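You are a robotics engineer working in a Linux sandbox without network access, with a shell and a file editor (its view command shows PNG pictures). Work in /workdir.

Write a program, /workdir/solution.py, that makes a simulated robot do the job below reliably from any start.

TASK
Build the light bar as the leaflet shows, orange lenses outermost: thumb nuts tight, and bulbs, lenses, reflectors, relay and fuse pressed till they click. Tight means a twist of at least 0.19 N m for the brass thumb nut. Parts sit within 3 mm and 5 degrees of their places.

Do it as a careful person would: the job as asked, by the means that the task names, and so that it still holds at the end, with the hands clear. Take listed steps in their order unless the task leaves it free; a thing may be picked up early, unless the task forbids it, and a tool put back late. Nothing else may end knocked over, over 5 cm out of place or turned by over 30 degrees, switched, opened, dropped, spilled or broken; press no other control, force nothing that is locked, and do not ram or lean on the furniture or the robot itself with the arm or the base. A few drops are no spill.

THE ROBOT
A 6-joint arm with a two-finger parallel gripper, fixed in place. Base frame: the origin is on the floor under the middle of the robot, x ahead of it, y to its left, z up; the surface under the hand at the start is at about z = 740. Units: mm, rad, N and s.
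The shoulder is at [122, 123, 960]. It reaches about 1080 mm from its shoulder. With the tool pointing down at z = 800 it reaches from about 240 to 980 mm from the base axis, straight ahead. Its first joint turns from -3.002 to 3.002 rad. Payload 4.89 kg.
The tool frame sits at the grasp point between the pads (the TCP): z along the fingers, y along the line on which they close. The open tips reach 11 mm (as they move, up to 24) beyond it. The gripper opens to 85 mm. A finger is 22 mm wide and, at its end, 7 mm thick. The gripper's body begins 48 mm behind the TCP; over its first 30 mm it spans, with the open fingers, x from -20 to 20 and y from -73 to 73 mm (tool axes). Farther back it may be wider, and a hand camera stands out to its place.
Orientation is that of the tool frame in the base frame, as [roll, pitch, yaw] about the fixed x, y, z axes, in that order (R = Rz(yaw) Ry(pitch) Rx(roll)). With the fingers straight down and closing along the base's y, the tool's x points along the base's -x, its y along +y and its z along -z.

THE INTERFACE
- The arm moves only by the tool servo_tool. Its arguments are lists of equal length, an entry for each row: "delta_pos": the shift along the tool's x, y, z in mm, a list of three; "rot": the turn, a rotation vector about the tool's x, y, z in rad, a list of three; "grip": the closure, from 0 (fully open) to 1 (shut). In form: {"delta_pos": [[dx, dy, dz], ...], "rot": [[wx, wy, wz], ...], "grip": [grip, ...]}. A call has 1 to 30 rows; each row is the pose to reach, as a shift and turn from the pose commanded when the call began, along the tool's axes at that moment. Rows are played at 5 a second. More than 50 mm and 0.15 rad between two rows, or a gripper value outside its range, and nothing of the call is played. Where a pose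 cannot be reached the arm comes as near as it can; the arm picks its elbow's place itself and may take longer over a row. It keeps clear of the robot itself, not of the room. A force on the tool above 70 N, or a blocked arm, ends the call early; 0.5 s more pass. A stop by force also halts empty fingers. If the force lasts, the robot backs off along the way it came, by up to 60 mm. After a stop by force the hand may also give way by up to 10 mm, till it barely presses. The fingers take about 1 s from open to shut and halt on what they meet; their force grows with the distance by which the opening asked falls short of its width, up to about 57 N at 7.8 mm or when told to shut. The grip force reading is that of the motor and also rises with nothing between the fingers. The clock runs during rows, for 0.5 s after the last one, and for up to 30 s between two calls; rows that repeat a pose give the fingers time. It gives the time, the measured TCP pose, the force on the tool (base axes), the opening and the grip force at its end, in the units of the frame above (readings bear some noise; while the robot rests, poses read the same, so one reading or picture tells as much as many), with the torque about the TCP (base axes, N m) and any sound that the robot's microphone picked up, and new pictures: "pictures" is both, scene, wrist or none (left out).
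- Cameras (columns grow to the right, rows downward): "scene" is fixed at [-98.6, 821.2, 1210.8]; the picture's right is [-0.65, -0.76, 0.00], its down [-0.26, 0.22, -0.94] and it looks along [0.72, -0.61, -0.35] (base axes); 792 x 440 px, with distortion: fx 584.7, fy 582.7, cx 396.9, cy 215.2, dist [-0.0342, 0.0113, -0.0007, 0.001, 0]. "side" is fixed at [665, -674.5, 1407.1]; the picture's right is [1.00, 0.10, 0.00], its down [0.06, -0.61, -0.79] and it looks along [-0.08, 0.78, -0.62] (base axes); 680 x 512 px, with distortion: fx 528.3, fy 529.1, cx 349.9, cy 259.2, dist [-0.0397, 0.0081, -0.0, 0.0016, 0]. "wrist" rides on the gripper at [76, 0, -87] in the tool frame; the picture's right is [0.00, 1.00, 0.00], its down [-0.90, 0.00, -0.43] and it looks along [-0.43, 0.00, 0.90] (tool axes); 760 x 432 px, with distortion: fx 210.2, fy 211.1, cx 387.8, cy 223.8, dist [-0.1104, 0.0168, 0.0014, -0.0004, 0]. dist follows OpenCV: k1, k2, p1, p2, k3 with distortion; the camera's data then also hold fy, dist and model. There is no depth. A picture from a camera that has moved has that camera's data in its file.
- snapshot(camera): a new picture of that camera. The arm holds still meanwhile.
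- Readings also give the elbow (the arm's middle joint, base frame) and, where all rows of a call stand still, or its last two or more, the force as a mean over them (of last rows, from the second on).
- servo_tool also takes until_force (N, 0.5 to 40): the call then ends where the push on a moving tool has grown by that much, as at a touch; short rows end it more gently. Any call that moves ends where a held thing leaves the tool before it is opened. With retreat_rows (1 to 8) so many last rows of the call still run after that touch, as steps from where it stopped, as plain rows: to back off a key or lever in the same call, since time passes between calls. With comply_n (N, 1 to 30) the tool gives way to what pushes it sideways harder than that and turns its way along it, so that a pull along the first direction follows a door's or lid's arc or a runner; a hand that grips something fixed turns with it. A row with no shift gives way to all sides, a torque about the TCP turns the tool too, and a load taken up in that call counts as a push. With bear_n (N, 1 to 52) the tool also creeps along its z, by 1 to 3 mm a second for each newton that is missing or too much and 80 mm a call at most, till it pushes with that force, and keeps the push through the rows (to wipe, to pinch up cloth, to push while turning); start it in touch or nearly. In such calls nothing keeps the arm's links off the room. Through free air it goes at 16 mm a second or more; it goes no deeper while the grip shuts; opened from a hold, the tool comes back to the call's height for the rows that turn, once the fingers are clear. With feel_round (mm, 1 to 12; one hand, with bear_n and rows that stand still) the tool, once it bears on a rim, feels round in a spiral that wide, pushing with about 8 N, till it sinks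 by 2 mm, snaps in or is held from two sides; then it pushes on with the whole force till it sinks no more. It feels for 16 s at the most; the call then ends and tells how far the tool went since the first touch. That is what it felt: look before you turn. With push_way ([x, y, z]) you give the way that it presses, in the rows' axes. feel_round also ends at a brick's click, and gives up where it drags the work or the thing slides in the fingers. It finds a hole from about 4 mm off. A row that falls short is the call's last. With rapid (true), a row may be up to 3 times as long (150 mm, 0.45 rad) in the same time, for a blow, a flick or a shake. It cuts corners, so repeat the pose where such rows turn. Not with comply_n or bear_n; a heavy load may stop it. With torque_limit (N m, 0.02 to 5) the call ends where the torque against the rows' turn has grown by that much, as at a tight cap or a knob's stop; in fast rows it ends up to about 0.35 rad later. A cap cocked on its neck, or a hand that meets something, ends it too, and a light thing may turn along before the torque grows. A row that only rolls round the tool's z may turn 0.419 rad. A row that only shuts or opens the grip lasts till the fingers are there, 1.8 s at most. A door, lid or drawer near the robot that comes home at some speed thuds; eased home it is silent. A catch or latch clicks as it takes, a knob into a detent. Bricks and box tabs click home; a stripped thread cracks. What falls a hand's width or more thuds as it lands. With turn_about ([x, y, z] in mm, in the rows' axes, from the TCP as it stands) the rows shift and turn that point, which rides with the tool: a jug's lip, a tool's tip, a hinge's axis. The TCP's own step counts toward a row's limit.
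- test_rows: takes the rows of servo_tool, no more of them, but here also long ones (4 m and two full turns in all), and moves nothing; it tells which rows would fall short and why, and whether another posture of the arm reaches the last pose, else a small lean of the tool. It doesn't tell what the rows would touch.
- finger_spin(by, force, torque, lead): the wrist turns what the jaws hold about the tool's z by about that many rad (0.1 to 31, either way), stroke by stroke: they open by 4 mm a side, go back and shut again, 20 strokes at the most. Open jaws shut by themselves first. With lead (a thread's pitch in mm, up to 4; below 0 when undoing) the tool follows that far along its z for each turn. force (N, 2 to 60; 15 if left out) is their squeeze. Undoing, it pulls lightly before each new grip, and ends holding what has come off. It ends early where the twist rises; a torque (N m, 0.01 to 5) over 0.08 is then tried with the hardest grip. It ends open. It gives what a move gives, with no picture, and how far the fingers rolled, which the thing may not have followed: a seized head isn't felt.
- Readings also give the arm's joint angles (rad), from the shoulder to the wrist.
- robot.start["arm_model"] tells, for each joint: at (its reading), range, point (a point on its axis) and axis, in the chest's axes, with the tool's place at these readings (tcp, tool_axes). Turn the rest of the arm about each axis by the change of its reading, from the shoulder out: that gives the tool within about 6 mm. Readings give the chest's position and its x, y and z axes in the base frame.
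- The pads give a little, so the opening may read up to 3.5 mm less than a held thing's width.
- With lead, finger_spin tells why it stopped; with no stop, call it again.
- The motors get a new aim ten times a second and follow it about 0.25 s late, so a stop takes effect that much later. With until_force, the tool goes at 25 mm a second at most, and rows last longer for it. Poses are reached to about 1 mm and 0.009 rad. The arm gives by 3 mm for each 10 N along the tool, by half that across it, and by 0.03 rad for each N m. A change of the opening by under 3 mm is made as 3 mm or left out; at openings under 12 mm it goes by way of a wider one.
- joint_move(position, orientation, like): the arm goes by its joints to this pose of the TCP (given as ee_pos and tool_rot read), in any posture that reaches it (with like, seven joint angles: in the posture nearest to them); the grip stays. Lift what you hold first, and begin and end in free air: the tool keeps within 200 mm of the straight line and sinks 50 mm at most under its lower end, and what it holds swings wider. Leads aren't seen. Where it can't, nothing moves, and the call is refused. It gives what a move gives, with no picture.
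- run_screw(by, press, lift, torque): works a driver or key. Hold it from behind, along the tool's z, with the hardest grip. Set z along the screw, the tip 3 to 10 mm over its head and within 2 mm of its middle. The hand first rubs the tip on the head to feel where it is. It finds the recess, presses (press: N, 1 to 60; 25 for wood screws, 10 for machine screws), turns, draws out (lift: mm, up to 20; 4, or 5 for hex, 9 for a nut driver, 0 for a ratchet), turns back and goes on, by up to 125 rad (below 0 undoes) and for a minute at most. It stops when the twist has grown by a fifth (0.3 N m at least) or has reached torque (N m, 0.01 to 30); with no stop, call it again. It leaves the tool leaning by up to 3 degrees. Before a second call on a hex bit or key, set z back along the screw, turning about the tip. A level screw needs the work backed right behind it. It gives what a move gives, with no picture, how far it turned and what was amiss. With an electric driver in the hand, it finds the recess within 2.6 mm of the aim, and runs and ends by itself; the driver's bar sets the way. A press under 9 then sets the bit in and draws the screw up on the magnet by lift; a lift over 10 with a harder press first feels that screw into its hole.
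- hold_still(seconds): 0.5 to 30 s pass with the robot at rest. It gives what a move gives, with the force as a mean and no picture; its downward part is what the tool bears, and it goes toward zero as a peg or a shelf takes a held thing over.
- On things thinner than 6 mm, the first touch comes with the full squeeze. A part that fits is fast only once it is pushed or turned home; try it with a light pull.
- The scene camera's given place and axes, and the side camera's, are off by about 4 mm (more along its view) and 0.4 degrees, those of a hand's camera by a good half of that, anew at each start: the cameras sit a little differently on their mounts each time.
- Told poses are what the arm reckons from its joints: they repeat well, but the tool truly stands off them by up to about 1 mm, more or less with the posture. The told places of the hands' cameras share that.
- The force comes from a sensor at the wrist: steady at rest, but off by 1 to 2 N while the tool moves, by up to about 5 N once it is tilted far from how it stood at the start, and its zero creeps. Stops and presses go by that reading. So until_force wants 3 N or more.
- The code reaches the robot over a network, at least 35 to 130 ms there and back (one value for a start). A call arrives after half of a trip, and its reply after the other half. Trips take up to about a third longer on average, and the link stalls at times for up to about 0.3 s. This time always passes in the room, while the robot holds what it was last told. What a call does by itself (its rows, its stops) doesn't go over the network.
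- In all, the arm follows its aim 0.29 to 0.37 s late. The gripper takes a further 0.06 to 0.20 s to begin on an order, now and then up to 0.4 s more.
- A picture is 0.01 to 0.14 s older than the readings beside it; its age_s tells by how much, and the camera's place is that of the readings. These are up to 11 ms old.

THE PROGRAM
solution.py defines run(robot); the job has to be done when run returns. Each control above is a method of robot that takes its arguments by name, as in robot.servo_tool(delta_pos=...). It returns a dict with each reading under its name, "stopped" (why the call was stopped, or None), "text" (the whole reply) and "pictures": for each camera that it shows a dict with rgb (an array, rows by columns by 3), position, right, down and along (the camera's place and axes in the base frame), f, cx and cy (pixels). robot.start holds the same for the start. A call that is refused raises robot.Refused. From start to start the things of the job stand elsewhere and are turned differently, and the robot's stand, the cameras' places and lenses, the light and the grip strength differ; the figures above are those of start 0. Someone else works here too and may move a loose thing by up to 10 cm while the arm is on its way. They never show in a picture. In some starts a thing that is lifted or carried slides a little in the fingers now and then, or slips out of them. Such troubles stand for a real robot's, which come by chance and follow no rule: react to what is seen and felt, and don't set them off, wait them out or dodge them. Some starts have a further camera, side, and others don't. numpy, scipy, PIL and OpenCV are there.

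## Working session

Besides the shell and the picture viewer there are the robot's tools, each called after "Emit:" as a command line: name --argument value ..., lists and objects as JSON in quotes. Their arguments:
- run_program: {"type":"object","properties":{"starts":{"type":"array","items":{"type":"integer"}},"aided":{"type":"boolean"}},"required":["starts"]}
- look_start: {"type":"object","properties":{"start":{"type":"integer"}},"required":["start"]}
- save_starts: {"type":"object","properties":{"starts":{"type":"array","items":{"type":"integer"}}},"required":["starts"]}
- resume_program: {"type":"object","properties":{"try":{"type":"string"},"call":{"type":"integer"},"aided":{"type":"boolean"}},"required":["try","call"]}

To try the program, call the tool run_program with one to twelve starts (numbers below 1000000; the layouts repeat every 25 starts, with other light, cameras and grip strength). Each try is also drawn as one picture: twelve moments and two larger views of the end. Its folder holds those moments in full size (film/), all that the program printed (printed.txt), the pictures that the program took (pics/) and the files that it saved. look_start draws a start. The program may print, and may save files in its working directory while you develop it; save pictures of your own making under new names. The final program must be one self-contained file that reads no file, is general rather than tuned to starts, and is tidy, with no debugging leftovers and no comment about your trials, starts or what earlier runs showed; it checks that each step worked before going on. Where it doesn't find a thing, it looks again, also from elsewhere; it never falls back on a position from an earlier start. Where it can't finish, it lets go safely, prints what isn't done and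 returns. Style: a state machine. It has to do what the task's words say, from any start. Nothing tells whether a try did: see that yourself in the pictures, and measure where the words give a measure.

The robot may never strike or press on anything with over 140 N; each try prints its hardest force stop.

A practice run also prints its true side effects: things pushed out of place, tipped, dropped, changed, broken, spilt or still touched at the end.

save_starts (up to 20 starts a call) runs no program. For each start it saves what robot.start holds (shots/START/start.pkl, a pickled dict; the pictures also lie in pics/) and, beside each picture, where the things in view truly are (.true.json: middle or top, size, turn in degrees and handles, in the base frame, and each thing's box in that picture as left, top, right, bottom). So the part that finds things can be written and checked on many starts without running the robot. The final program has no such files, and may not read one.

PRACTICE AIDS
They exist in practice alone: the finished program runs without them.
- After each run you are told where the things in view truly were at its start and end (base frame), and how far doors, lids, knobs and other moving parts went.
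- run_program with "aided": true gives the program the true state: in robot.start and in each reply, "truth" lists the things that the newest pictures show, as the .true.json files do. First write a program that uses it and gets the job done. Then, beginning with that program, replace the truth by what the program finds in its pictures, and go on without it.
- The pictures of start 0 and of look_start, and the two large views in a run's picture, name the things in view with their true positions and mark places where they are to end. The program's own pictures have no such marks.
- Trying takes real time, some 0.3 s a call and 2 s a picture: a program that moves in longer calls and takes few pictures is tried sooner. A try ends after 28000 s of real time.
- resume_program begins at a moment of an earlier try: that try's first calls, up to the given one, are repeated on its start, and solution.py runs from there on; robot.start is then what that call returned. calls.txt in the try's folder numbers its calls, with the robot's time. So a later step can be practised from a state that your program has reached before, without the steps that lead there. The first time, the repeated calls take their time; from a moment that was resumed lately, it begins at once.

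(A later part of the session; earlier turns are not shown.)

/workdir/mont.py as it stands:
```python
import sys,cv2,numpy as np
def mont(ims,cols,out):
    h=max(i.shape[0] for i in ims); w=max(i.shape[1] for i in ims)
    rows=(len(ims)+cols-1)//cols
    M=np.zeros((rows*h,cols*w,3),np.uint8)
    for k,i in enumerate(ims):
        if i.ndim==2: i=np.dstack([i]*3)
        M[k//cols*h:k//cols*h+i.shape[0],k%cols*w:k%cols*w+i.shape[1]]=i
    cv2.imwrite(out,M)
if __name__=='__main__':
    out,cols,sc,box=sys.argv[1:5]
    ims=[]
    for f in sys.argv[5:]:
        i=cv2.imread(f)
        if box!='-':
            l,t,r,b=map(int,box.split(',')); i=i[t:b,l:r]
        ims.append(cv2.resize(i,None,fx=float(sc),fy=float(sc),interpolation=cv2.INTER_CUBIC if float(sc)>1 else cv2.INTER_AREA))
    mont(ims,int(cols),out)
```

```bash
cd /workdir && sed -n 1,330p src/80_build.py
```

```text
# ---------------------------------------------------------------- the state machine

class State(Enum):
    OVERVIEW = auto()
    CALIBRATE = auto()
    SURVEY = auto()
    CHOOSE = auto()
    INSPECT = auto()
    PICK = auto()
    SET_DOWN = auto()
    ALIGN = auto()
    INSERT = auto()
    PRESS = auto()
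    PUSH = auto()
    RUN_DOWN = auto()
    TIGHTEN = auto()
    CHECK = auto()
    RECOVER = auto()
    FIND_BAR = auto()
    RESEAT = auto()
    UNCLIP = auto()
    FINISH = auto()
    END = auto()


class Builder:
    """Each state is a method that does its step, checks it and returns the next state."""

    ATTEMPTS = 14  # for each part; also the most setbacks in a row
    STROKE = 2.8  # how far the wrist rolls to either side to turn a nut
    TWIST, LEAST_TWIST = 0.3, 0.24  # N m
    PLUNGE = 110  # N mm: the most that a push times the way left to go may come to

    def __init__(self, robot):
        self.bench, self.jobs = Bench(), leaflet_jobs()
        self.planner = Planner(Kinematics(robot.start), self.bench)
        self.arm = Arm(robot, self.planner)
        self.job = self.part = self.move = self.seat = None
        self.in_hand = None  # the held part's pose in the tool frame
        self.fast = self.bar_in_doubt = False
        self.surveys = self.setbacks = 0
        self.high_views = []
        self.rechecked, self.doubts = [], []  # parts handled since a pop was heard, and pops never cleared up

    def run(self, state=State.OVERVIEW):
        while state is not State.END:
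            try:
                state = getattr(self, state.name.lower())()
            except (Setback, self.arm.robot.Refused) as trouble:
                print(f"{self.job}: {trouble}" if self.job else trouble)
                self.setbacks += 1
                hopeful = self.setbacks < self.ATTEMPTS
                state = State.END if state is State.FINISH else State.RECOVER if hopeful else State.FINISH
        left = [str(job) for job in self.jobs if not job.done] + self.doubts
        print("Not done: " + ", ".join(left) if left else "The light bar is built.")

    # ---- looking round

    def pictures(self, poses):
        """The views from those of the poses that the arm can get to."""
        self.arm.rise()
        views = [self.arm.travel(pose, Arm.FULL_OPENING, look=True)
                 for pose in poses if pose is not None and self.arm.route(pose)]
        if not views:
            raise Setback("the arm can't get to where it would look")
        return views

    def overview(self):
        """Finds the bar, the boards and the leaflet from high up."""
        bench, origin = self.bench, self.planner.kinematics.origin
        bench.bar, bench.boards = None, []

        def high_pose(azimuth):
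            return shift(origin) @ turn(Z, azimuth * DEG) @ shift(620 + 30 * (self.setbacks % 3), 0, 160) @ DOWN

        def find(model, stance, level, centre, half):
            thing = locate(model, shift(Z * TABLE_Z) @ stance, TABLE_Z + level, views,
                           centre + np.outer((-half, half), X + Y), bench.things())
            return thing if thing and thing.likeness > 0.3 else None

        views = []
        for azimuth in (15, 60, -30, 105, -75):
            views += self.pictures([high_pose(azimuth)])
            bar = find(BAR, np.eye(4), BAR_TOP - 1, self.arm.pose[:3, 3], 400)
            if bar and bar.likeness > 0.6:
                break
        else:
            raise Setback("the bar isn't to be seen")
        views += self.pictures(high_pose(heading(bar.middle - origin) / DEG + change) for change in (30, 0, -30))
        bench.bar = find(BAR, np.eye(4), BAR_TOP - 1, bar.middle, 40) or bar
        calibrate(self.arm.mount, bench.bar, views)
        balance(self.arm.mount, bench.bar, views)
        for _ in BOARDS:
            bench.boards += filter(None, [find(BOARDS[0], np.eye(4), BOARD_TOP, bar.middle, 450)])
        behind = bar.middle + 250 * self.planner.outward(bar.middle)
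        bench.leaflet = find(LEAFLET, LEAFLET_STANCE, 0, behind, 220)
        if len(bench.boards) < 2 or not bench.leaflet:
            raise Setback("the boards or the leaflet aren't to be seen")
        bench.find_cloth(views)
        self.high_views = views
        return State.CALIBRATE

    def calibrate(self):
        """Looks at the bar from all sides to learn its exact place and that of the camera on the hand."""
        bar, poses = self.bench.bar, []
        way = self.planner.outward(bar.middle)
        for yaw, height, lean in ((-2.3, 100, 0 * X), (-1.4, 90, X), (-0.5, 170, 0 * X), (0, 70, -Y), (0, 70, 0 * X),
                                  (1.0, 90, -X), (2.0, 120, 0 * X)):
            choices = (self.planner.raised(shift(bar.middle - back * way + height * Z) @ turn(Z, heading(way))
                                           @ turn(lean, 0.45) @ turn(Z, yaw) @ DOWN) for back in (25, 60, 100))
            poses.append(next((pose for pose in choices if self.planner.effort(pose) < np.inf), None))
        views = self.pictures(poses)
        calibrate(self.arm.mount, bar, views)
        balance(self.arm.mount, bar, views)
        if min(likeness(Thing(BAR, bar.pose), [view], (), SLIDING, (2,)) for view in views) < FAIR:
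            self.arm.mount.pose = Mount.STATED
            raise Setback("the hand camera couldn't be calibrated")
        return State.SURVEY

    def survey(self):
        """Looks the bench over for loose parts; after the first time farther out, and from other places."""
        bench = self.bench
        middle = np.mean([board.middle for board in bench.boards], axis=0)
        way = unit(np.cross(bench.boards[0].middle - bench.boards[1].middle, Z))
        way *= np.sign(way @ self.planner.outward(middle))
        if self.surveys:
            change = 30 * (-1) ** self.surveys
            lanes = {along + change: np.array([-270, -150, -30, 90]) - change for along in range(600, -601, -120)}
        else:
            lanes = {along: (80, -40, -160) if abs(along) > 300 else (-20, -160)
                     for along in (480, 350, 220, 75, -75, -220, -350, -480)}
        eyes = [middle + ahead * way + along * np.cross(Z, way) + 190 * Z
                for k, (along, lane) in enumerate(lanes.items(), 1) for ahead in lane[::(-1) ** k]]
        views = self.pictures(self.planner.viewpoint(eye, way, 0) for eye in eyes)
        self.surveys += 1
        bench.review(views, middle, np.inf)
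        for model in PLATES:
            bench.find_plates(model, self.to_fit(model), views)
        bench.find_cloth(self.high_views + views)
        bench.refit_boards(views)
        return State.CHOOSE

    def find_bar(self):
        """Finds the bar anew, with what is fitted to it."""
        bench = self.bench
        views = self.pictures(self.planner.close_ups(bench.bar.middle, 210))
        known = Thing(BAR, bench.bar.pose)
        known.likeness = likeness(known, views, (), SLIDING)
        found = locate(BAR, shift(Z * bench.level), bench.level + BAR_TOP - 1, views,
                       known.middle + np.outer((-130, 130), X + Y), ())
        bar = found if found and found.likeness > known.likeness else known
        bar.pose = bar.pose @ turn(Z, np.pi * (bar.pose[:3, 0] @ known.pose[:3, 0] < 0))
        fitted = [Thing(thing.model, bar.pose @ inverse(bench.bar.pose) @ thing.pose) for thing in bench.fitted]
        if likeness(bar, views, fitted, SLIDING, (8, 6, 4, 3, 2)) < 0.4:
            raise Setback("the bar isn't to be seen")
        bench.move_bar(bar.pose)
        self.bar_in_doubt = False
        return State.CHOOSE

    # ---- fetching a part

    def to_fit(self, model):
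        return sum(job.kind.model is model and not job.done for job in self.jobs)

    def choose(self):
        """Takes up the next job. A plate that is missing may lie on a seat, so it has to be found first."""
        self.job = job = next((job for job in self.jobs if not job.done), None)
        if self.bar_in_doubt:
            return State.FIND_BAR
        if self.arm.clicks < 0:
            return State.RESEAT
        self.rechecked.clear()
        if not job or job.attempts >= self.ATTEMPTS:
            return State.FINISH
        job.attempts += 1
        parts = [thing for thing in self.bench.loose if thing.model is job.kind.model]
        if len(parts) < (self.to_fit(job.kind.model) if job.kind.model in PLATES else 1):
            job.attempts += 2
            return State.SURVEY
        if self.part not in parts:
            self.part = min(parts, key=lambda part: norm(part.middle - self.bench.seat(job)[:3, 3]))
        return State.INSPECT

    def inspect(self):
        """Takes a close look at the part and what lies round it, and plans the next move."""
        part, centre = self.part, self.part.middle
        swivel = (0.5, 0, -0.5)[self.job.attempts % 3]
        views = self.pictures(self.planner.close_ups(centre, 90 + 0.7 * part.model.radius, swivel))
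        self.bench.review(views, centre, 40)
        if part.model in PLATES and (part not in self.bench.loose or part.likeness < GOOD):
            if not self.bench.seek_plate(part, views):
                slanted = [pose for swivel in (1.1, -1.1) for pose in self.planner.close_ups(centre, 150, swivel)]
                self.bench.seek_plate(part, self.pictures(slanted))
        if part not in self.bench.loose or part.model is not self.job.kind.model or norm(part.middle - centre) > 25:
            return State.CHOOSE
        self.part, self.move = self.planner.next_move(part, self.job)
        if not self.move and self.bench.felt:
            self.bench.felt.clear()
            self.part, self.move = self.planner.next_move(part, self.job)
        if not self.move:
            self.bench.loose.remove(part)
            raise Setback("no grip reaches the part")
        return State.PICK

    def pick(self):
        arm, part, move = self.arm, self.part, self.move
        tool = shift(-move.drag) @ move.pose @ move.grip
        view = arm.travel(self.planner.raised(drawn_back(tool)), move.opening, look=True)
        seen = Thing(part.model, part.pose)
        if likeness(seen, [view], self.bench.neighbours(part), leeway(1, 1, 0.1, 1e-3, 1e-3, 1e-3), (3, 2)) < 0.3:
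            raise Setback("the part is no longer where it was seen")
        offset = shift(seen.middle - part.middle)
        if arm.feel(offset @ drawn_back(tool), offset @ tool):
            if arm.pose[2, 3] > tool[2, 3] + 2.5:
                self.bench.felt.append(apply(arm.pose, hand_corners(arm.opening)[:8]))
                raise Setback("the fingers met something on their way down")
            arm.play([shift(Z) @ arm.aim])
        if norm(move.drag) > 2:
            arm.open_to(move.width + 6)
            arm.feel(shift(move.drag) @ arm.aim, force=8)
        in_hand = inverse(arm.pose) @ offset @ move.pose
        arm.open_to(0)
        if not -4 < arm.opening - move.width < 2 + 25 * abs(move.skew):
            arm.open_to(move.opening)
            raise Setback("the fingers missed the part")
        self.bench.felt.clear()
        self.in_hand = shift(Y * (inverse(move.grip) - in_hand)[1, 3]) @ in_hand
        if not move.final:
            return State.UNCLIP if part in self.bench.fitted else State.SET_DOWN
        self.seat = shift(-self.job.kind.drop * Z) @ move.target
        if self.job.kind.is_started(part.pose, self.seat):
            self.seat[:2, 3] = seen.pose[:2, 3]
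            return State.INSERT
        return State.ALIGN

    def holds_part(self):
        return self.arm.opening > max(self.move.width - 6, 2)

    def check_hold(self):
        if not self.holds_part():
            raise Setback("the part has slipped out")

    def carry(self, target):
        """Brings the held part over the target and returns the view from there. Where the arm can, it keeps the
        part low, so that it wouldn't bounce or roll far if it slipped."""
        arm, start, tool = self.arm, self.arm.aim, target @ self.move.grip
        load = apply(self.in_hand, self.part.model.cloud[::3])
        rows = self.planner.low_path(start, tool, self.part, load, arm.opening)
        held_back = arm.feel(rows[0] if rows else shift(14 * Z) @ start, force=40) or arm.push < -8
        self.check_hold()
        if held_back:
            arm.play(arm.line(start, step=3))
            self.let_go()
            self.bar_in_doubt = True
            raise Setback("the part is stuck")
        if rows:
            return arm.glide(*rows[1:], step=22, look=True)
        return arm.travel(self.planner.raised(tool, load), 0, load, look=True)

    def see_held(self, view):
        self.check_hold()
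        held = find_in_hand(self.part.model, self.in_hand, self.move.skew, view)
        self.in_hand = inverse(view.tool) @ held.pose
        return held

    def let_go(self):
        self.arm.ease()
        self.part.pose, self.in_hand = self.arm.pose @ self.in_hand, None
        self.arm.open_to(self.move.width + Planner.RELEASE)

    def set_down(self):
        arm, move = self.arm, self.move
        self.see_held(self.carry(move.target))
        tool = move.target @ inverse(self.in_hand)
        if self.planner.effort(tool) == np.inf:
            tool = move.target @ move.grip
        if not arm.feel(shift(3 * Z) @ tool):
            arm.feel(shift(-1.5 * Z) @ tool, force=3, step=1)
        elif arm.pose[2, 3] > tool[2, 3] + 8 and move.target is not move.pose:
            raise Setback("something lies where the part was to be put down")
        self.let_go()
        arm.glide(drawn_back(arm.aim), step=10)
        return State.CHOOSE

    # ---- fitting it

    def see_seat(self, view, held):
        """Finds the seat in the view; this also makes up for where the arm errs in this posture."""
        bench, host = self.bench, self.job.host
        bar, moved, over = Thing(BAR, bench.bar.pose), Thing(BAR, bench.bar.pose), [held, *bench.fitted]
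        match = likeness(bar, [view], over, leeway(2, 2, 0.02, 1e-5, 1e-5, 0.005), (5, 4, 3, 2))
        if match < GOOD and likeness(moved, [view], over, SLIDING, (14, 11, 8, 6, 4, 3, 2)) > max(GOOD, 1.3 * match):
            bar = moved
        elif match < 0.35:
            self.bar_in_doubt = True
            raise Setback("the bar is no longer where it was seen")
        bench.move_bar(shift(Z * (bench.level - bar.pose[2, 3])) @ bar.pose)
        if host:
            others = [held, *[thing for thing in bench.fitted if thing is not host.part]]
            likeness(host.part, [view], others, leeway(1, 1, 0.01, 1e-5, 1e-5, 0.005), (3, 2))
        seat = bench.seat(self.job)
        self.seat = min(twins(held.model, seat, True), key=lambda twin: angle_between(twin[:3, 0], held.pose[:3, 0]))
        if held.model in ROUND:
            self.seat[:3, :3] = (swing(held.pose[:3, 2], Z) @ held.pose)[:3, :3]

    def over_seat(self, height):
        return shift(height * Z) @ self.seat @ inverse(self.in_hand)

    def height(self):
        return (self.arm.pose @ self.in_hand)[2, 3] - self.seat[2, 3]

    def align(self):
        """Lines the part up just over its seat, by pictures that show both."""
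        arm, kind = self.arm, self.job.kind
        taken = apply(self.in_hand, kind.model.middle)

        def line_up(view):
            held = self.see_held(view)
            self.see_seat(view, held)
            slide = norm(apply(self.in_hand, kind.model.middle) - taken)
            unsure = kind.model in ROUND and slide > 1.2 + 0.3 * self.job.attempts
            barred = slide > 2 and not self.planner.admits(self.over_seat(kind.drop + 2), self.move.width, self.part)
            if unsure or barred:
                raise Setback("the part has slid too far in the fingers")

        line_up(self.carry(shift(Z * (kind.entry + 5)) @ self.seat))
        if arm.feel(self.over_seat(kind.entry + 5), look=True):
            raise Setback("the part met something above its seat")
        line_up(arm.view())
        arm.glide(self.over_seat(kind.entry + 2.5))
```

```bash
cd /workdir && sed -n 330,570p src/80_build.py
```

```text
        arm.glide(self.over_seat(kind.entry + 2.5))
        arm.clicks = min(arm.clicks, 0)
        return State.INSERT

    def has_clicked(self):
        if self.arm.clicks < 0:
            raise Setback("a fitted part has popped out")
        return self.arm.clicks > 0

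    def insert(self):
        """Lowers the part into what guides it. If it lands on the rim, the hand feels round for the way in,
        then tries places nearby, most of them ahead and behind, which is the way that the camera judges worst."""
        arm, kind = self.arm, self.job.kind
        self.fast, self.bar_in_doubt, arm.snaps = False, True, 0
        must_sink = kind.sinks and self.height() > kind.entry

        def goes_in():
            arm.feel(shift(Z * (kind.drop - 1 - self.height())) @ arm.aim, force=4, step=2)
            if not self.has_clicked():
                self.check_hold()
            for force in (3, 10, 25):
                before = arm.pose[2, 3]
                if kind.clicks and not self.has_clicked():
                    arm.press(force, 1.2)
            blocked = must_sink and arm.pose[2, 3] > before - 1.5
            return self.has_clicked() or (self.height() < kind.caught and not blocked)

        def feels_in():
            arm.ease()
            if not self.has_clicked():
                arm.bear(8, [arm.aim] * 5, feel_round=3)
            return goes_in()

        def lift_to(ahead, aside):
            arm.ease()
            offset = ahead * unit(np.cross(Z, arm.aim[:3, 1])) + aside * arm.aim[:3, 1]
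            arm.glide(shift(3 * Z) @ arm.aim, shift(offset) @ self.over_seat(kind.entry + 2.5))

        def goes_in_at(ahead, aside):
            lift_to(ahead, aside)
            return goes_in()

        nearby = [(-1.2, 0), (1.2, 0), (0, -1), (0, 1), (-2.4, 0), (2.4, 0)]
        if not (goes_in() or feels_in() or kind.shallow or any(itertools.starmap(goes_in_at, nearby))):
            lift_to(0, 0)
            raise Setback("the part doesn't go onto its seat")
        if kind.model is NUT:
            return State.RUN_DOWN
        return State.PUSH if kind.slides and not self.job.pushes else State.PRESS

    def press(self):
        """Presses harder, till the part clicks or, if it is a plate, lies flat."""
        kind = self.job.kind
        if kind.clicks:
            for force in (40, 52):
                if not self.has_clicked():
                    self.arm.press(force, 1.4)
            if not self.has_clicked() and self.height() > kind.caught:
                raise Setback("the part doesn't go into its seat")
            return State.PUSH
        if self.height() >= kind.drop + 1.5:
            self.arm.press(8, 1.4)
        self.fast = self.height() < kind.drop + 1.5
        return State.CHECK

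    def push(self):
        """Lets the part go, and pushes on its top unless it is known to be home. A click that came along with
        a pop counts only after that push; which part has popped is found out later."""
        arm, home = self.arm, self.arm.clicks > 0
        self.let_go()
        if not home and arm.clicks <= 0:
            self.job.pushes += 1
            self.push_on(Thing(self.part.model, self.seat))
        self.fast = home or arm.snaps > 0
        return State.CHECK

    def push_on(self, part):
        """Pushes a part down till it clicks, with shut fingers, which can't slide along it as a grip can.
        The farther it has to go, the gentler the push, since the hand would land hard when it gives way."""
        arm, clicks, tool = self.arm, self.arm.clicks, upright(self.arm.aim)
        tool[:3, 3] = (*part.middle[:2], part.cloud[:, 2].max() + finger_tip(0))
        arm.travel(self.planner.raised(tool), 0)
        arm.open_to(0)
        if not arm.feel(shift(6 * Z) @ tool):
            arm.feel(shift(-3 * Z) @ tool, step=1)
        for force in (12, 30, 52, 52):
            gap = arm.pose[2, 3] - tool[2, 3]
            if arm.clicks <= clicks and gap > -4:
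                arm.press(min(force, self.PLUNGE / max(gap, 1)), 1.6)
        arm.ease()

    def regrip_nut(self, roll, opening):
        """Lets the nut go, turns back to the given roll, squarely over the stud, and takes it again."""
        arm = self.arm
        nut = arm.pose @ self.in_hand
        arm.open_to(self.move.width + 10)
        tool = upright(arm.aim)
        tool[:3, 3] = self.seat[:3, 3] + Z * (max(self.height(), 0) + NUT_HOLD + finger_tip(self.move.width))
        if norm(step_between(arm.aim, tool) / Arm.SLACK) > 1:
            arm.glide(tool)
        arm.play(arm.rolls(roll))
        arm.open_to(opening)
        self.in_hand = inverse(arm.pose) @ nut

    def run_down(self):
        """Spins the nut down its thread with a light grip, which can't overtighten it."""
        arm, light = self.arm, self.move.width - 4.5
        if norm(self.in_hand[:2, 3]) < 1 and self.in_hand[2, 2] < -0.999:
            arm.bear(3, arm.rolls(self.STROKE), torque_limit=0.12)
        for _ in range(9):
            self.regrip_nut(-self.STROKE, light)
            arm.bear(2, arm.rolls(self.STROKE), torque_limit=0.12)
            if "torque" in str(arm.stopped) and self.height() < 2.5:
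                break
        return State.TIGHTEN if self.height() < 2.5 else State.CHECK

    def tighten(self):
        """Turns the nut slowly up to the twist, then measures what it takes to turn it any further."""
        arm = self.arm
        for _ in range(6):
            self.regrip_nut(min(arm.posture[5], 0), 0)
            arm.play(arm.rolls(self.STROKE, 0.03), torque_limit=self.TWIST)
            if arm.stopped:
                arm.play([arm.aim @ turn(Z, 0.03), arm.aim @ turn(Z, 0.045)])
                self.fast = arm.twist > self.LEAST_TWIST
            if self.fast:
                break
        return State.CHECK

    def check(self):
        """Lets the part go, and sees whether it sits in its place."""
        arm, bench, job, part = self.arm, self.bench, self.job, self.part
        if self.in_hand is not None:
            self.let_go()
        view = arm.glide(self.planner.raised(shift(35 * Z) @ arm.aim), step=20, look=True)
        if not self.fast:
            part.pose = shift(Z * max(part.pose[2, 3] - self.seat[2, 3], 0)) @ self.seat
            raise Setback("the part isn't fast yet")
        offset, part.pose = (part.pose - self.seat)[:3, 3] * [1, 1, 0], bench.seat(job)
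        self.bar_in_doubt = not bench.shows_in_place(part, [view])
        if self.bar_in_doubt:
            views = self.pictures(self.planner.close_ups(part.middle, 100 + 0.7 * part.model.radius))
            # What has clicked or is tight may have taken the bar along to where it was let go.
            places = [part] if part.model in PLATES else [part, Thing(part.model, shift(offset) @ part.pose)]
            if not any(bench.shows_in_place(place, views) for place in places):
                raise Setback("the part isn't in its place")
        bench.loose.remove(part)
        bench.fitted.append(part)
        arm.clicks = min(arm.clicks - job.kind.clicks, 0)
        job.part, self.setbacks = part, 0
        return State.CHOOSE

    # ---- when a step fails

    def recover(self):
        """Frees the hand: a held part goes back to where it lay, and a lost one is sought below where it was lost."""
        arm, move, job = self.arm, self.move, self.job
        if not self.surveys:
            return State.OVERVIEW
        arm.ease()
        if self.in_hand is None:
            return State.CHOOSE
        if not self.holds_part():
            self.let_go()
            self.bench.drop(self.part)
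        elif move.final and arm.clicks >= 0 and job.kind.is_started(arm.pose @ self.in_hand, self.bench.seat(job)):
            self.let_go()
        elif move.target is not move.pose:
            move.target, move.final = move.pose, False
            return State.SET_DOWN
        else:
            self.put_down_here()
        return State.CHOOSE

    def reseat(self):
        """After a pop, takes the nearest fitted part that hasn't been tried. If it has left its place it is to be
        fitted anew; if not, a push shows whether it is the one. Bulbs under a lens come last, with the lens off."""
        arm, bench = self.arm, self.bench
        suspects = [part for part in bench.fitted if KINDS[part.model].clicks
                    and part not in self.rechecked and self.rechecked.count(bench.cover(part)) < 2]
        if not suspects:
            self.doubts.append("a part that popped out and couldn't be pressed back")
            arm.clicks += 1
            return State.CHOOSE
        suspect = min(suspects, key=lambda part: (bool(bench.cover(part)), norm(part.middle - self.seat[:3, 3])))
        self.part = part = bench.cover(suspect) or suspect
        self.job = next((job for job in self.jobs if job.part is part), None)
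        self.rechecked.append(part)
        if part is not suspect:
            self.move = self.planner.aside(part, self.job)
            return State.PICK if self.move else State.CHOOSE
        if bench.shows_in_place(part, self.pictures(self.planner.close_ups(part.middle, 110))):
            self.push_on(part)
        else:
            self.count_as_loose()
        return State.CHOOSE

    def unclip(self):
        """Works a fitted lens loose by rocking it under a pull that is too light to lift the bar."""
        arm, seated = self.arm, self.arm.aim
        self.bar_in_doubt = True
        for _ in range(20):
            if arm.pose[2, 3] < seated[2, 3] + 3:
                pulled = shift(Z * np.clip(Arm.GIVE * (arm.push + 10), -1, 1.5)) @ arm.aim
                arm.play([pulled @ turn(X, angle) for angle in (0.02, 0.02, -0.02, -0.02, 0, 0)])
        if arm.push < -4:
            arm.play(arm.line(seated, step=1))
            self.let_go()
            raise Setback("the lens doesn't come off")
        self.count_as_loose()
        return State.SET_DOWN

    def count_as_loose(self):
        self.bench.fitted.remove(self.part)
        self.bench.loose.append(self.part)
        self.job.part = None
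        self.arm.clicks += 1

    def put_down_here(self):
        lowest = apply(self.arm.pose @ self.in_hand, self.part.model.corners)[:, 2].min()
        self.arm.feel(shift(Z * (self.bench.level - lowest)) @ self.arm.aim)
        self.let_go()

    def finish(self):
        if self.in_hand is not None:
            self.put_down_here()
        self.arm.rise()
        way = self.planner.outward(self.arm.pose[:3, 3])
        rest = shift(self.planner.kinematics.origin + 480 * way + 30 * Z) @ turn(Z, heading(way)) @ DOWN
        self.arm.travel(rest, Arm.FULL_OPENING)
        return State.END


def run(robot):
    Builder(robot).run()
```

```bash
cd /workdir && cat dev.py | head -120; cat x_slip.py; ls runs/052_start189 runs/052_start189/film; cat runs/052_start189/printed.txt | tail -30
```

```text
from sol import *
import pickle,glob,json,time,sys
from mont import mont
np.set_printoptions(precision=2,suppress=True,linewidth=170)
def load(s,mount=None):
    f=sorted(glob.glob(f'runs/00[5-7]_start{s}/log.pkl'))[0] if isinstance(s,int) else f'runs/{s}/log.pkl'
    L=pickle.load(open(f,'rb')); m=mount or Mount(); V=[]
    for l in L:
        p=dict(l['pic'])
        if p['rgb'].ndim<3: p['rgb']=cv2.imdecode(p['rgb'],1)
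        v=View(p,l['pose'][:3,3] if 'pose' in l else l['p'],l['w'],m); v.tag=l['tag']; v.truth=l.get('truth'); v.told=p['position']; V.append(v)
    return V
def bgr(a): return np.ascontiguousarray(np.clip(a,0,255).astype(np.uint8)[...,::-1])
def table_frame(V):
    g=[np.array(t['centre']) for t in V[0].truth if 'gasket' in t['name']]
    u=unit(g[0]-g[1]); return frame(np.column_stack([np.cross(u,Z),u,Z]),[*((g[0]+g[1])/2)[:2],740])
def mosaic(V,F,xs,ys,z):
    P=apply(F,np.stack(np.broadcast_arrays(xs[:,None],ys[None],z),-1))
    best=np.full(P.shape[:2],1e9); im=np.zeros(P.shape)
    for v in V:
        d=np.where(v.shows(P),norm(P-v.eye),1e10); m=d<best; best[m]=d[m]; im[m]=v.sample(v.project(P))[m]
    return im
def draw(things,v,X,half,size=300,flip=True,dots=True):
    u,w=v.project(np.array(X,float)); h=half*v.focal[0]/norm(np.array(X)-v.eye)
    s=size/(2*h); M=np.array([[s,0,size/2-s*u],[0,s,size/2-s*w]])
    im=cv2.warpAffine(v.rgb,M,(size,size),flags=cv2.INTER_CUBIC); im=bgr(im*min(2.2,120/im.mean()))
    for t in things:
        tr=Tracing(t,v,[o for o in things if o is not t])
        for p in v.project(apply(t.pose,t.model.points[tr.index])):
            cv2.circle(im,tuple(np.round((M@[*p,1])*16).astype(int)),12,(0,255,0),-1,cv2.LINE_AA,4)
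    return np.ascontiguousarray(im[::-1,::-1]) if flip else im
def truepose(t,model):
    return shift(t['centre'])@turn(Z,t['yaw']*DEG)@shift(-model.middle)
def measure(sets,sel,names):
    """sets: (thing,views,others); sel(P,ways)->mask; names: dict name-> fn(P)->displacement field"""
    A=[];b=[];W=[]
    for th,V,O in sets:
        for t in trace(th,V,O):
            t.match(th.pose,3); P=th.model.points[t.index]; m=sel(P,th.model.ways[t.index])
            if m.sum()==0: continue
            g=t.slope[m]@th.pose[:3,:3]
            A.append(np.column_stack([(f(P[m])*g).sum(1) for f in names.values()])); b.append(t.offset[m]); W.append(t.weight[m]*(1+t.offset[m]**2))
    A=np.vstack(A);b=np.concatenate(b);W=np.concatenate(W); x=np.zeros(A.shape[1])
    for sg in (2,1,.5,.4,.4,.4):
        w=W/(1+((A@x-b)/sg)**2); x=np.linalg.solve((A.T*w)@A+np.eye(len(x))*.1,(A.T*w)@b)
    return ' '.join(f'{k}{v:+.2f}' for k,v in zip(names,x))+f'  n={len(b)} res={np.median(np.abs(A@x-b)):.2f}'
def ring(sets,z,at=(0,0),rad=1e3,rin=0,round_=False):
    c=np.array([*at,0]); sel=lambda P,w:(np.abs(P[:,2]-z)<.01)&(norm(P[:,:2]-at)<rad)&(norm(P[:,:2]-at)>rin)&(np.abs(w[:,2])<.01)
    n={'dx':lambda P:X,'dy':lambda P:Y,'dz':lambda P:Z}
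    P=sets[0][0].model.points; P=P[sel(P,sets[0][0].model.ways)]; h=np.abs(P-c).max(0)
    if round_: n['dD']=lambda P:unit((P-c)*[1,1,0])/2
    else: n['dX']=lambda P:(P-c)*X/h[0]/2; n['dY']=lambda P:(P-c)*Y/h[1]/2
    print('ring z',z,at,2*h[:2],measure(sets,sel,n))
def loadc(s):
    V=load(s); m,b=pickle.load(open('mounts_ba.pkl','rb'))[s if isinstance(s,int) else int(s.split('start')[1])]; V[0].mount.pose=m
    return V,Thing(BAR,b)
def rest(model,R,xy,z):
    P=R@shift(-model.middle); return shift(*xy,z-apply(P,model.corners)[:,2].min())@P
def brute(model,views,xy,z,Rs,yaws,others=()):
    out=[]
    for R in Rs:
        for y in yaws:
            th=Thing(model,rest(model,turn(Z,y*DEG)@R,xy,z)); sc=fit(th,views,others,LEVEL,(8,6,4,3,2)); out.append((sc,th))
    out.sort(key=lambda o:-o[0]); th=out[0][1]; sc=fit(th,views,others); print([round(o[0],2) for o in out[:4]],round(sc,2),th.middle,th.pose[:3,2],th.pose[:3,0]); return th
def shape_fit(build,par,sets,its=(3,3,2,2,2),sig=2.0):
    """sets: [thing,views,others,stiffness]"""
    par=dict(par); p0=np.array(list(par.values()),float); keys=list(par)
    for reach in its:
        M=build(**par); D=[]
        for k in keys:
            for e in (1e-3,-1e-3):
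                M2=build(**{**par,k:par[k]+e})
                if M2.points.shape==M.points.shape and np.abs(M2.points-M.points).max()<.01: D.append((M2.points-M.points)/e); break
            else: D.append(0*M.points)
        D=np.array(D); H=np.eye(len(keys))/sig**2; g=-H@(np.array(list(par.values()))-p0); sc=[]
        for th,V,O,K in sets:
            th.model=M; sc.append(fit(th,V,O,K,(reach,2)))
            T=[t.match(th.pose,reach) for t in trace(th,V,O)]
            if not T: continue
            A=np.vstack([np.hstack([np.einsum('nk,pnk->np',t.slope@th.pose[:3,:3],D[:,t.index]),t.rows(th.middle)]) for t in T]); b=np.concatenate([t.offset for t in T]); w=np.concatenate([t.weight for t in T])
            n=len(keys); N=(A.T*w)@A; r=(A.T*w)@b; N[n:,n:]+=K; Ni=np.linalg.inv(N[n:,n:])
            H+=N[:n,:n]-N[:n,n:]@Ni@N[n:,:n]; g+=r[:n]-N[:n,n:]@Ni@r[n:]
        d=np.linalg.solve(H,g)
        for k,x in zip(keys,d): par[k]+=x*1.3
        print(round(np.mean(sc),3),end=' ')
    sd=np.sqrt(np.diag(np.linalg.inv(H)))
    print(' '.join(f'{k}={v:.2f}({s:.2f})' for (k,v),s in zip(par.items(),sd))); M=build(**par)
    for s in sets: s[0].model=M
    return M
NAMES={GASKET:'gasket',BACK:'back',NUT:'nut',BULB:'bulb',RED_LENS:'red lens',ORANGE_LENS:'orange lens',REFLECTOR:'reflector',RELAY:'relay',FUSE:'fuse'}
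def judge(found,truth):
    out=[]
    for M,n in ((NUT,4),(BULB,4),(RED_LENS,2),(ORANGE_LENS,2),(REFLECTOR,2),(RELAY,1),(FUSE,1)):
        f=[t for t in found if t.model is M]
        e=[min([norm(t.middle-q['centre']) for t in f]+[99]) for q in truth if NAMES[M] in q['name']]
        out.append(f"{NAMES[M][:4]}{'' if len(f)==n else '!!'+str(len(f))} {min([t.likeness for t in f]+[1]):.2f}"+(f' e{max(e):.1f}' if e and max(e)>2 else ''))
    return ' | '.join(out)
INV={v:k for k,v in NAMES.items()}
def world(s):
    w=pickle.load(open(f'v/world{s}.pkl','rb')); b=Bench(); b.bar=Thing(BAR,shift(w['bar'][:3,3])@turn(Z,heading(w['bar'][:3,0]))); b.boards=[Thing(BOARDS[i],shift(0,0,b.level-740)@p) for i,p in w['boards']]; b.leaflet=Thing(LEAFLET,w['leaflet'])
    b.loose=[Thing(INV[n],p) for n,p in w['parts']]
    return b,Planner(Kinematics(pickle.load(open(f'shots/{s}/start.pkl','rb'))),b)
def lean(p): return int(round(angle_between(p[:3,2],-Z)/DEG*(1 if p[2,0]>-.02 else -1)))
class Run:
    """views of a run by call number; state saved at CHOOSE"""
    def __init__(s,name):
        import io
        s.dir=sorted(glob.glob(f'runs/{name}*'))[0]; s.r=pickle.load(open(s.dir+'/rec.pkl','rb')); s.calls=s.r['calls']
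        F=sorted(glob.glob(s.dir+'/pics/*_wrist.png'),key=lambda f:int(f.split('/')[-1].split('_')[0]))
        K=[i+1 for i,c in enumerate(s.calls) if 'wrist' in c[2]['pictures']]; s.files=dict(zip(K,F[-len(K):])); s.mount=s.state(max(s.r['saves']))[2] if s.r['saves'] else Mount()
    def state(s,call):
        import io,sol
        M=[BAR,*BOARDS,LEAFLET,*KINDS,*KINDS.values()]
        class U(pickle.Unpickler):
            def persistent_load(s,p): return M[p[1]] if p[0]=='m' else getattr(sol,p[1])
        return U(io.BytesIO(s.r['saves'][max(k for k in s.r['saves'] if k<=call)])).load()
    def __getitem__(s,k):
        q=s.calls[k-1][2]; p=dict(q['pictures']['wrist'],rgb=cv2.imread(s.files[k])[...,::-1]); return View(p,np.array(q['ee_pos']),q['grip_width'],s.mount)
    def crops(s,ks,X,half,things=(),size=300,cols=4,out='v/o.png'): mont([draw(list(things),s[k],X,half,size) for k in ks],cols,out)
    def whole(s,ks,cols=2,sc=1,out='v/o.png'): mont([cv2.resize(cv2.imread(s.files[k]),None,fx=sc,fy=sc,interpolation=cv2.INTER_AREA) for k in ks],cols,out)
# practice only: opens the fingers once for each plate, on the way or over the seat, to try the recovery
_ins=Builder.insert; _carry=Builder.carry; _plan={}
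def _draw(self):
    if self.job not in _plan:
        rng=np.random.default_rng(int(abs(self.bench.bar.pose[0,3])*1000)+len(_plan)); _plan[self.job]=(rng.choice(_MODES),rng)
    return _plan[self.job]
def _drop(self):
    arm=self.arm; _plan[self.job]=('done',None); arm.open_to(self.move.width+10); arm.glide(shift(12*Z)@arm.aim); arm.open_to(0); self.check_hold()
def _insert(self):
    mode,rng=_draw(self)
    if mode=='seat':
        d=[rng.choice([-1,1,1])*rng.uniform(2.3,4),rng.normal(0,2.5),0]; _log('   TEST DROP seat',np.array(d)); self.arm.glide(shift(d)@self.arm.aim); self.bar_in_doubt=True; _drop(self)
    return _ins(self)
def _carry2(self,target):
    mode,rng=_draw(self)
    if mode=='way' and self.move.final:
        arm=self.arm; rows=self.planner.low_path(arm.aim,target@self.move.grip,self.part,apply(self.in_hand,self.part.model.cloud[::3]),arm.opening)
        if rows:
            k=rng.integers(2,len(rows)); _log('   TEST DROP way',k,len(rows)); arm.glide(*rows[:k],step=22); _drop(self)
    return _carry(self,target)
Builder.insert=_insert; Builder.carry=_carry2; _MODES=['seat']; _OFF=2.0
runs/052_start189:
calls.txt
film
film.png
log.txt
pics
printed.txt
rec.pkl
solution.py

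runs/052_start189/film:
00_0s.png
01_27s.png
02_54s.png
03_110s.png
04_143s.png
05_199s.png
06_294s.png
07_373s.png
08_462s.png
09_627s.png
10_797s.png
11_978s.png
45 left gasket: the part has slipped out
102 right gasket: the part has slipped out
151 left lamp back: the part has slipped out
164 left lamp back: the fingers met something on their way down
170 left lamp back: the fingers met something on their way down
176 left lamp back: the fingers met something on their way down
182 left lamp back: the fingers met something on their way down
188 left lamp back: the fingers met something on their way down
194 left lamp back: the fingers met something on their way down
200 left lamp back: the fingers met something on their way down
206 left lamp back: the fingers met something on their way down
212 left lamp back: the fingers met something on their way down
218 left lamp back: the fingers met something on their way down
224 left lamp back: the fingers met something on their way down
230 left lamp back: the fingers met something on their way down
232 Not done: left lamp back, right lamp back
done 2/4 calls 232 real 1875
```

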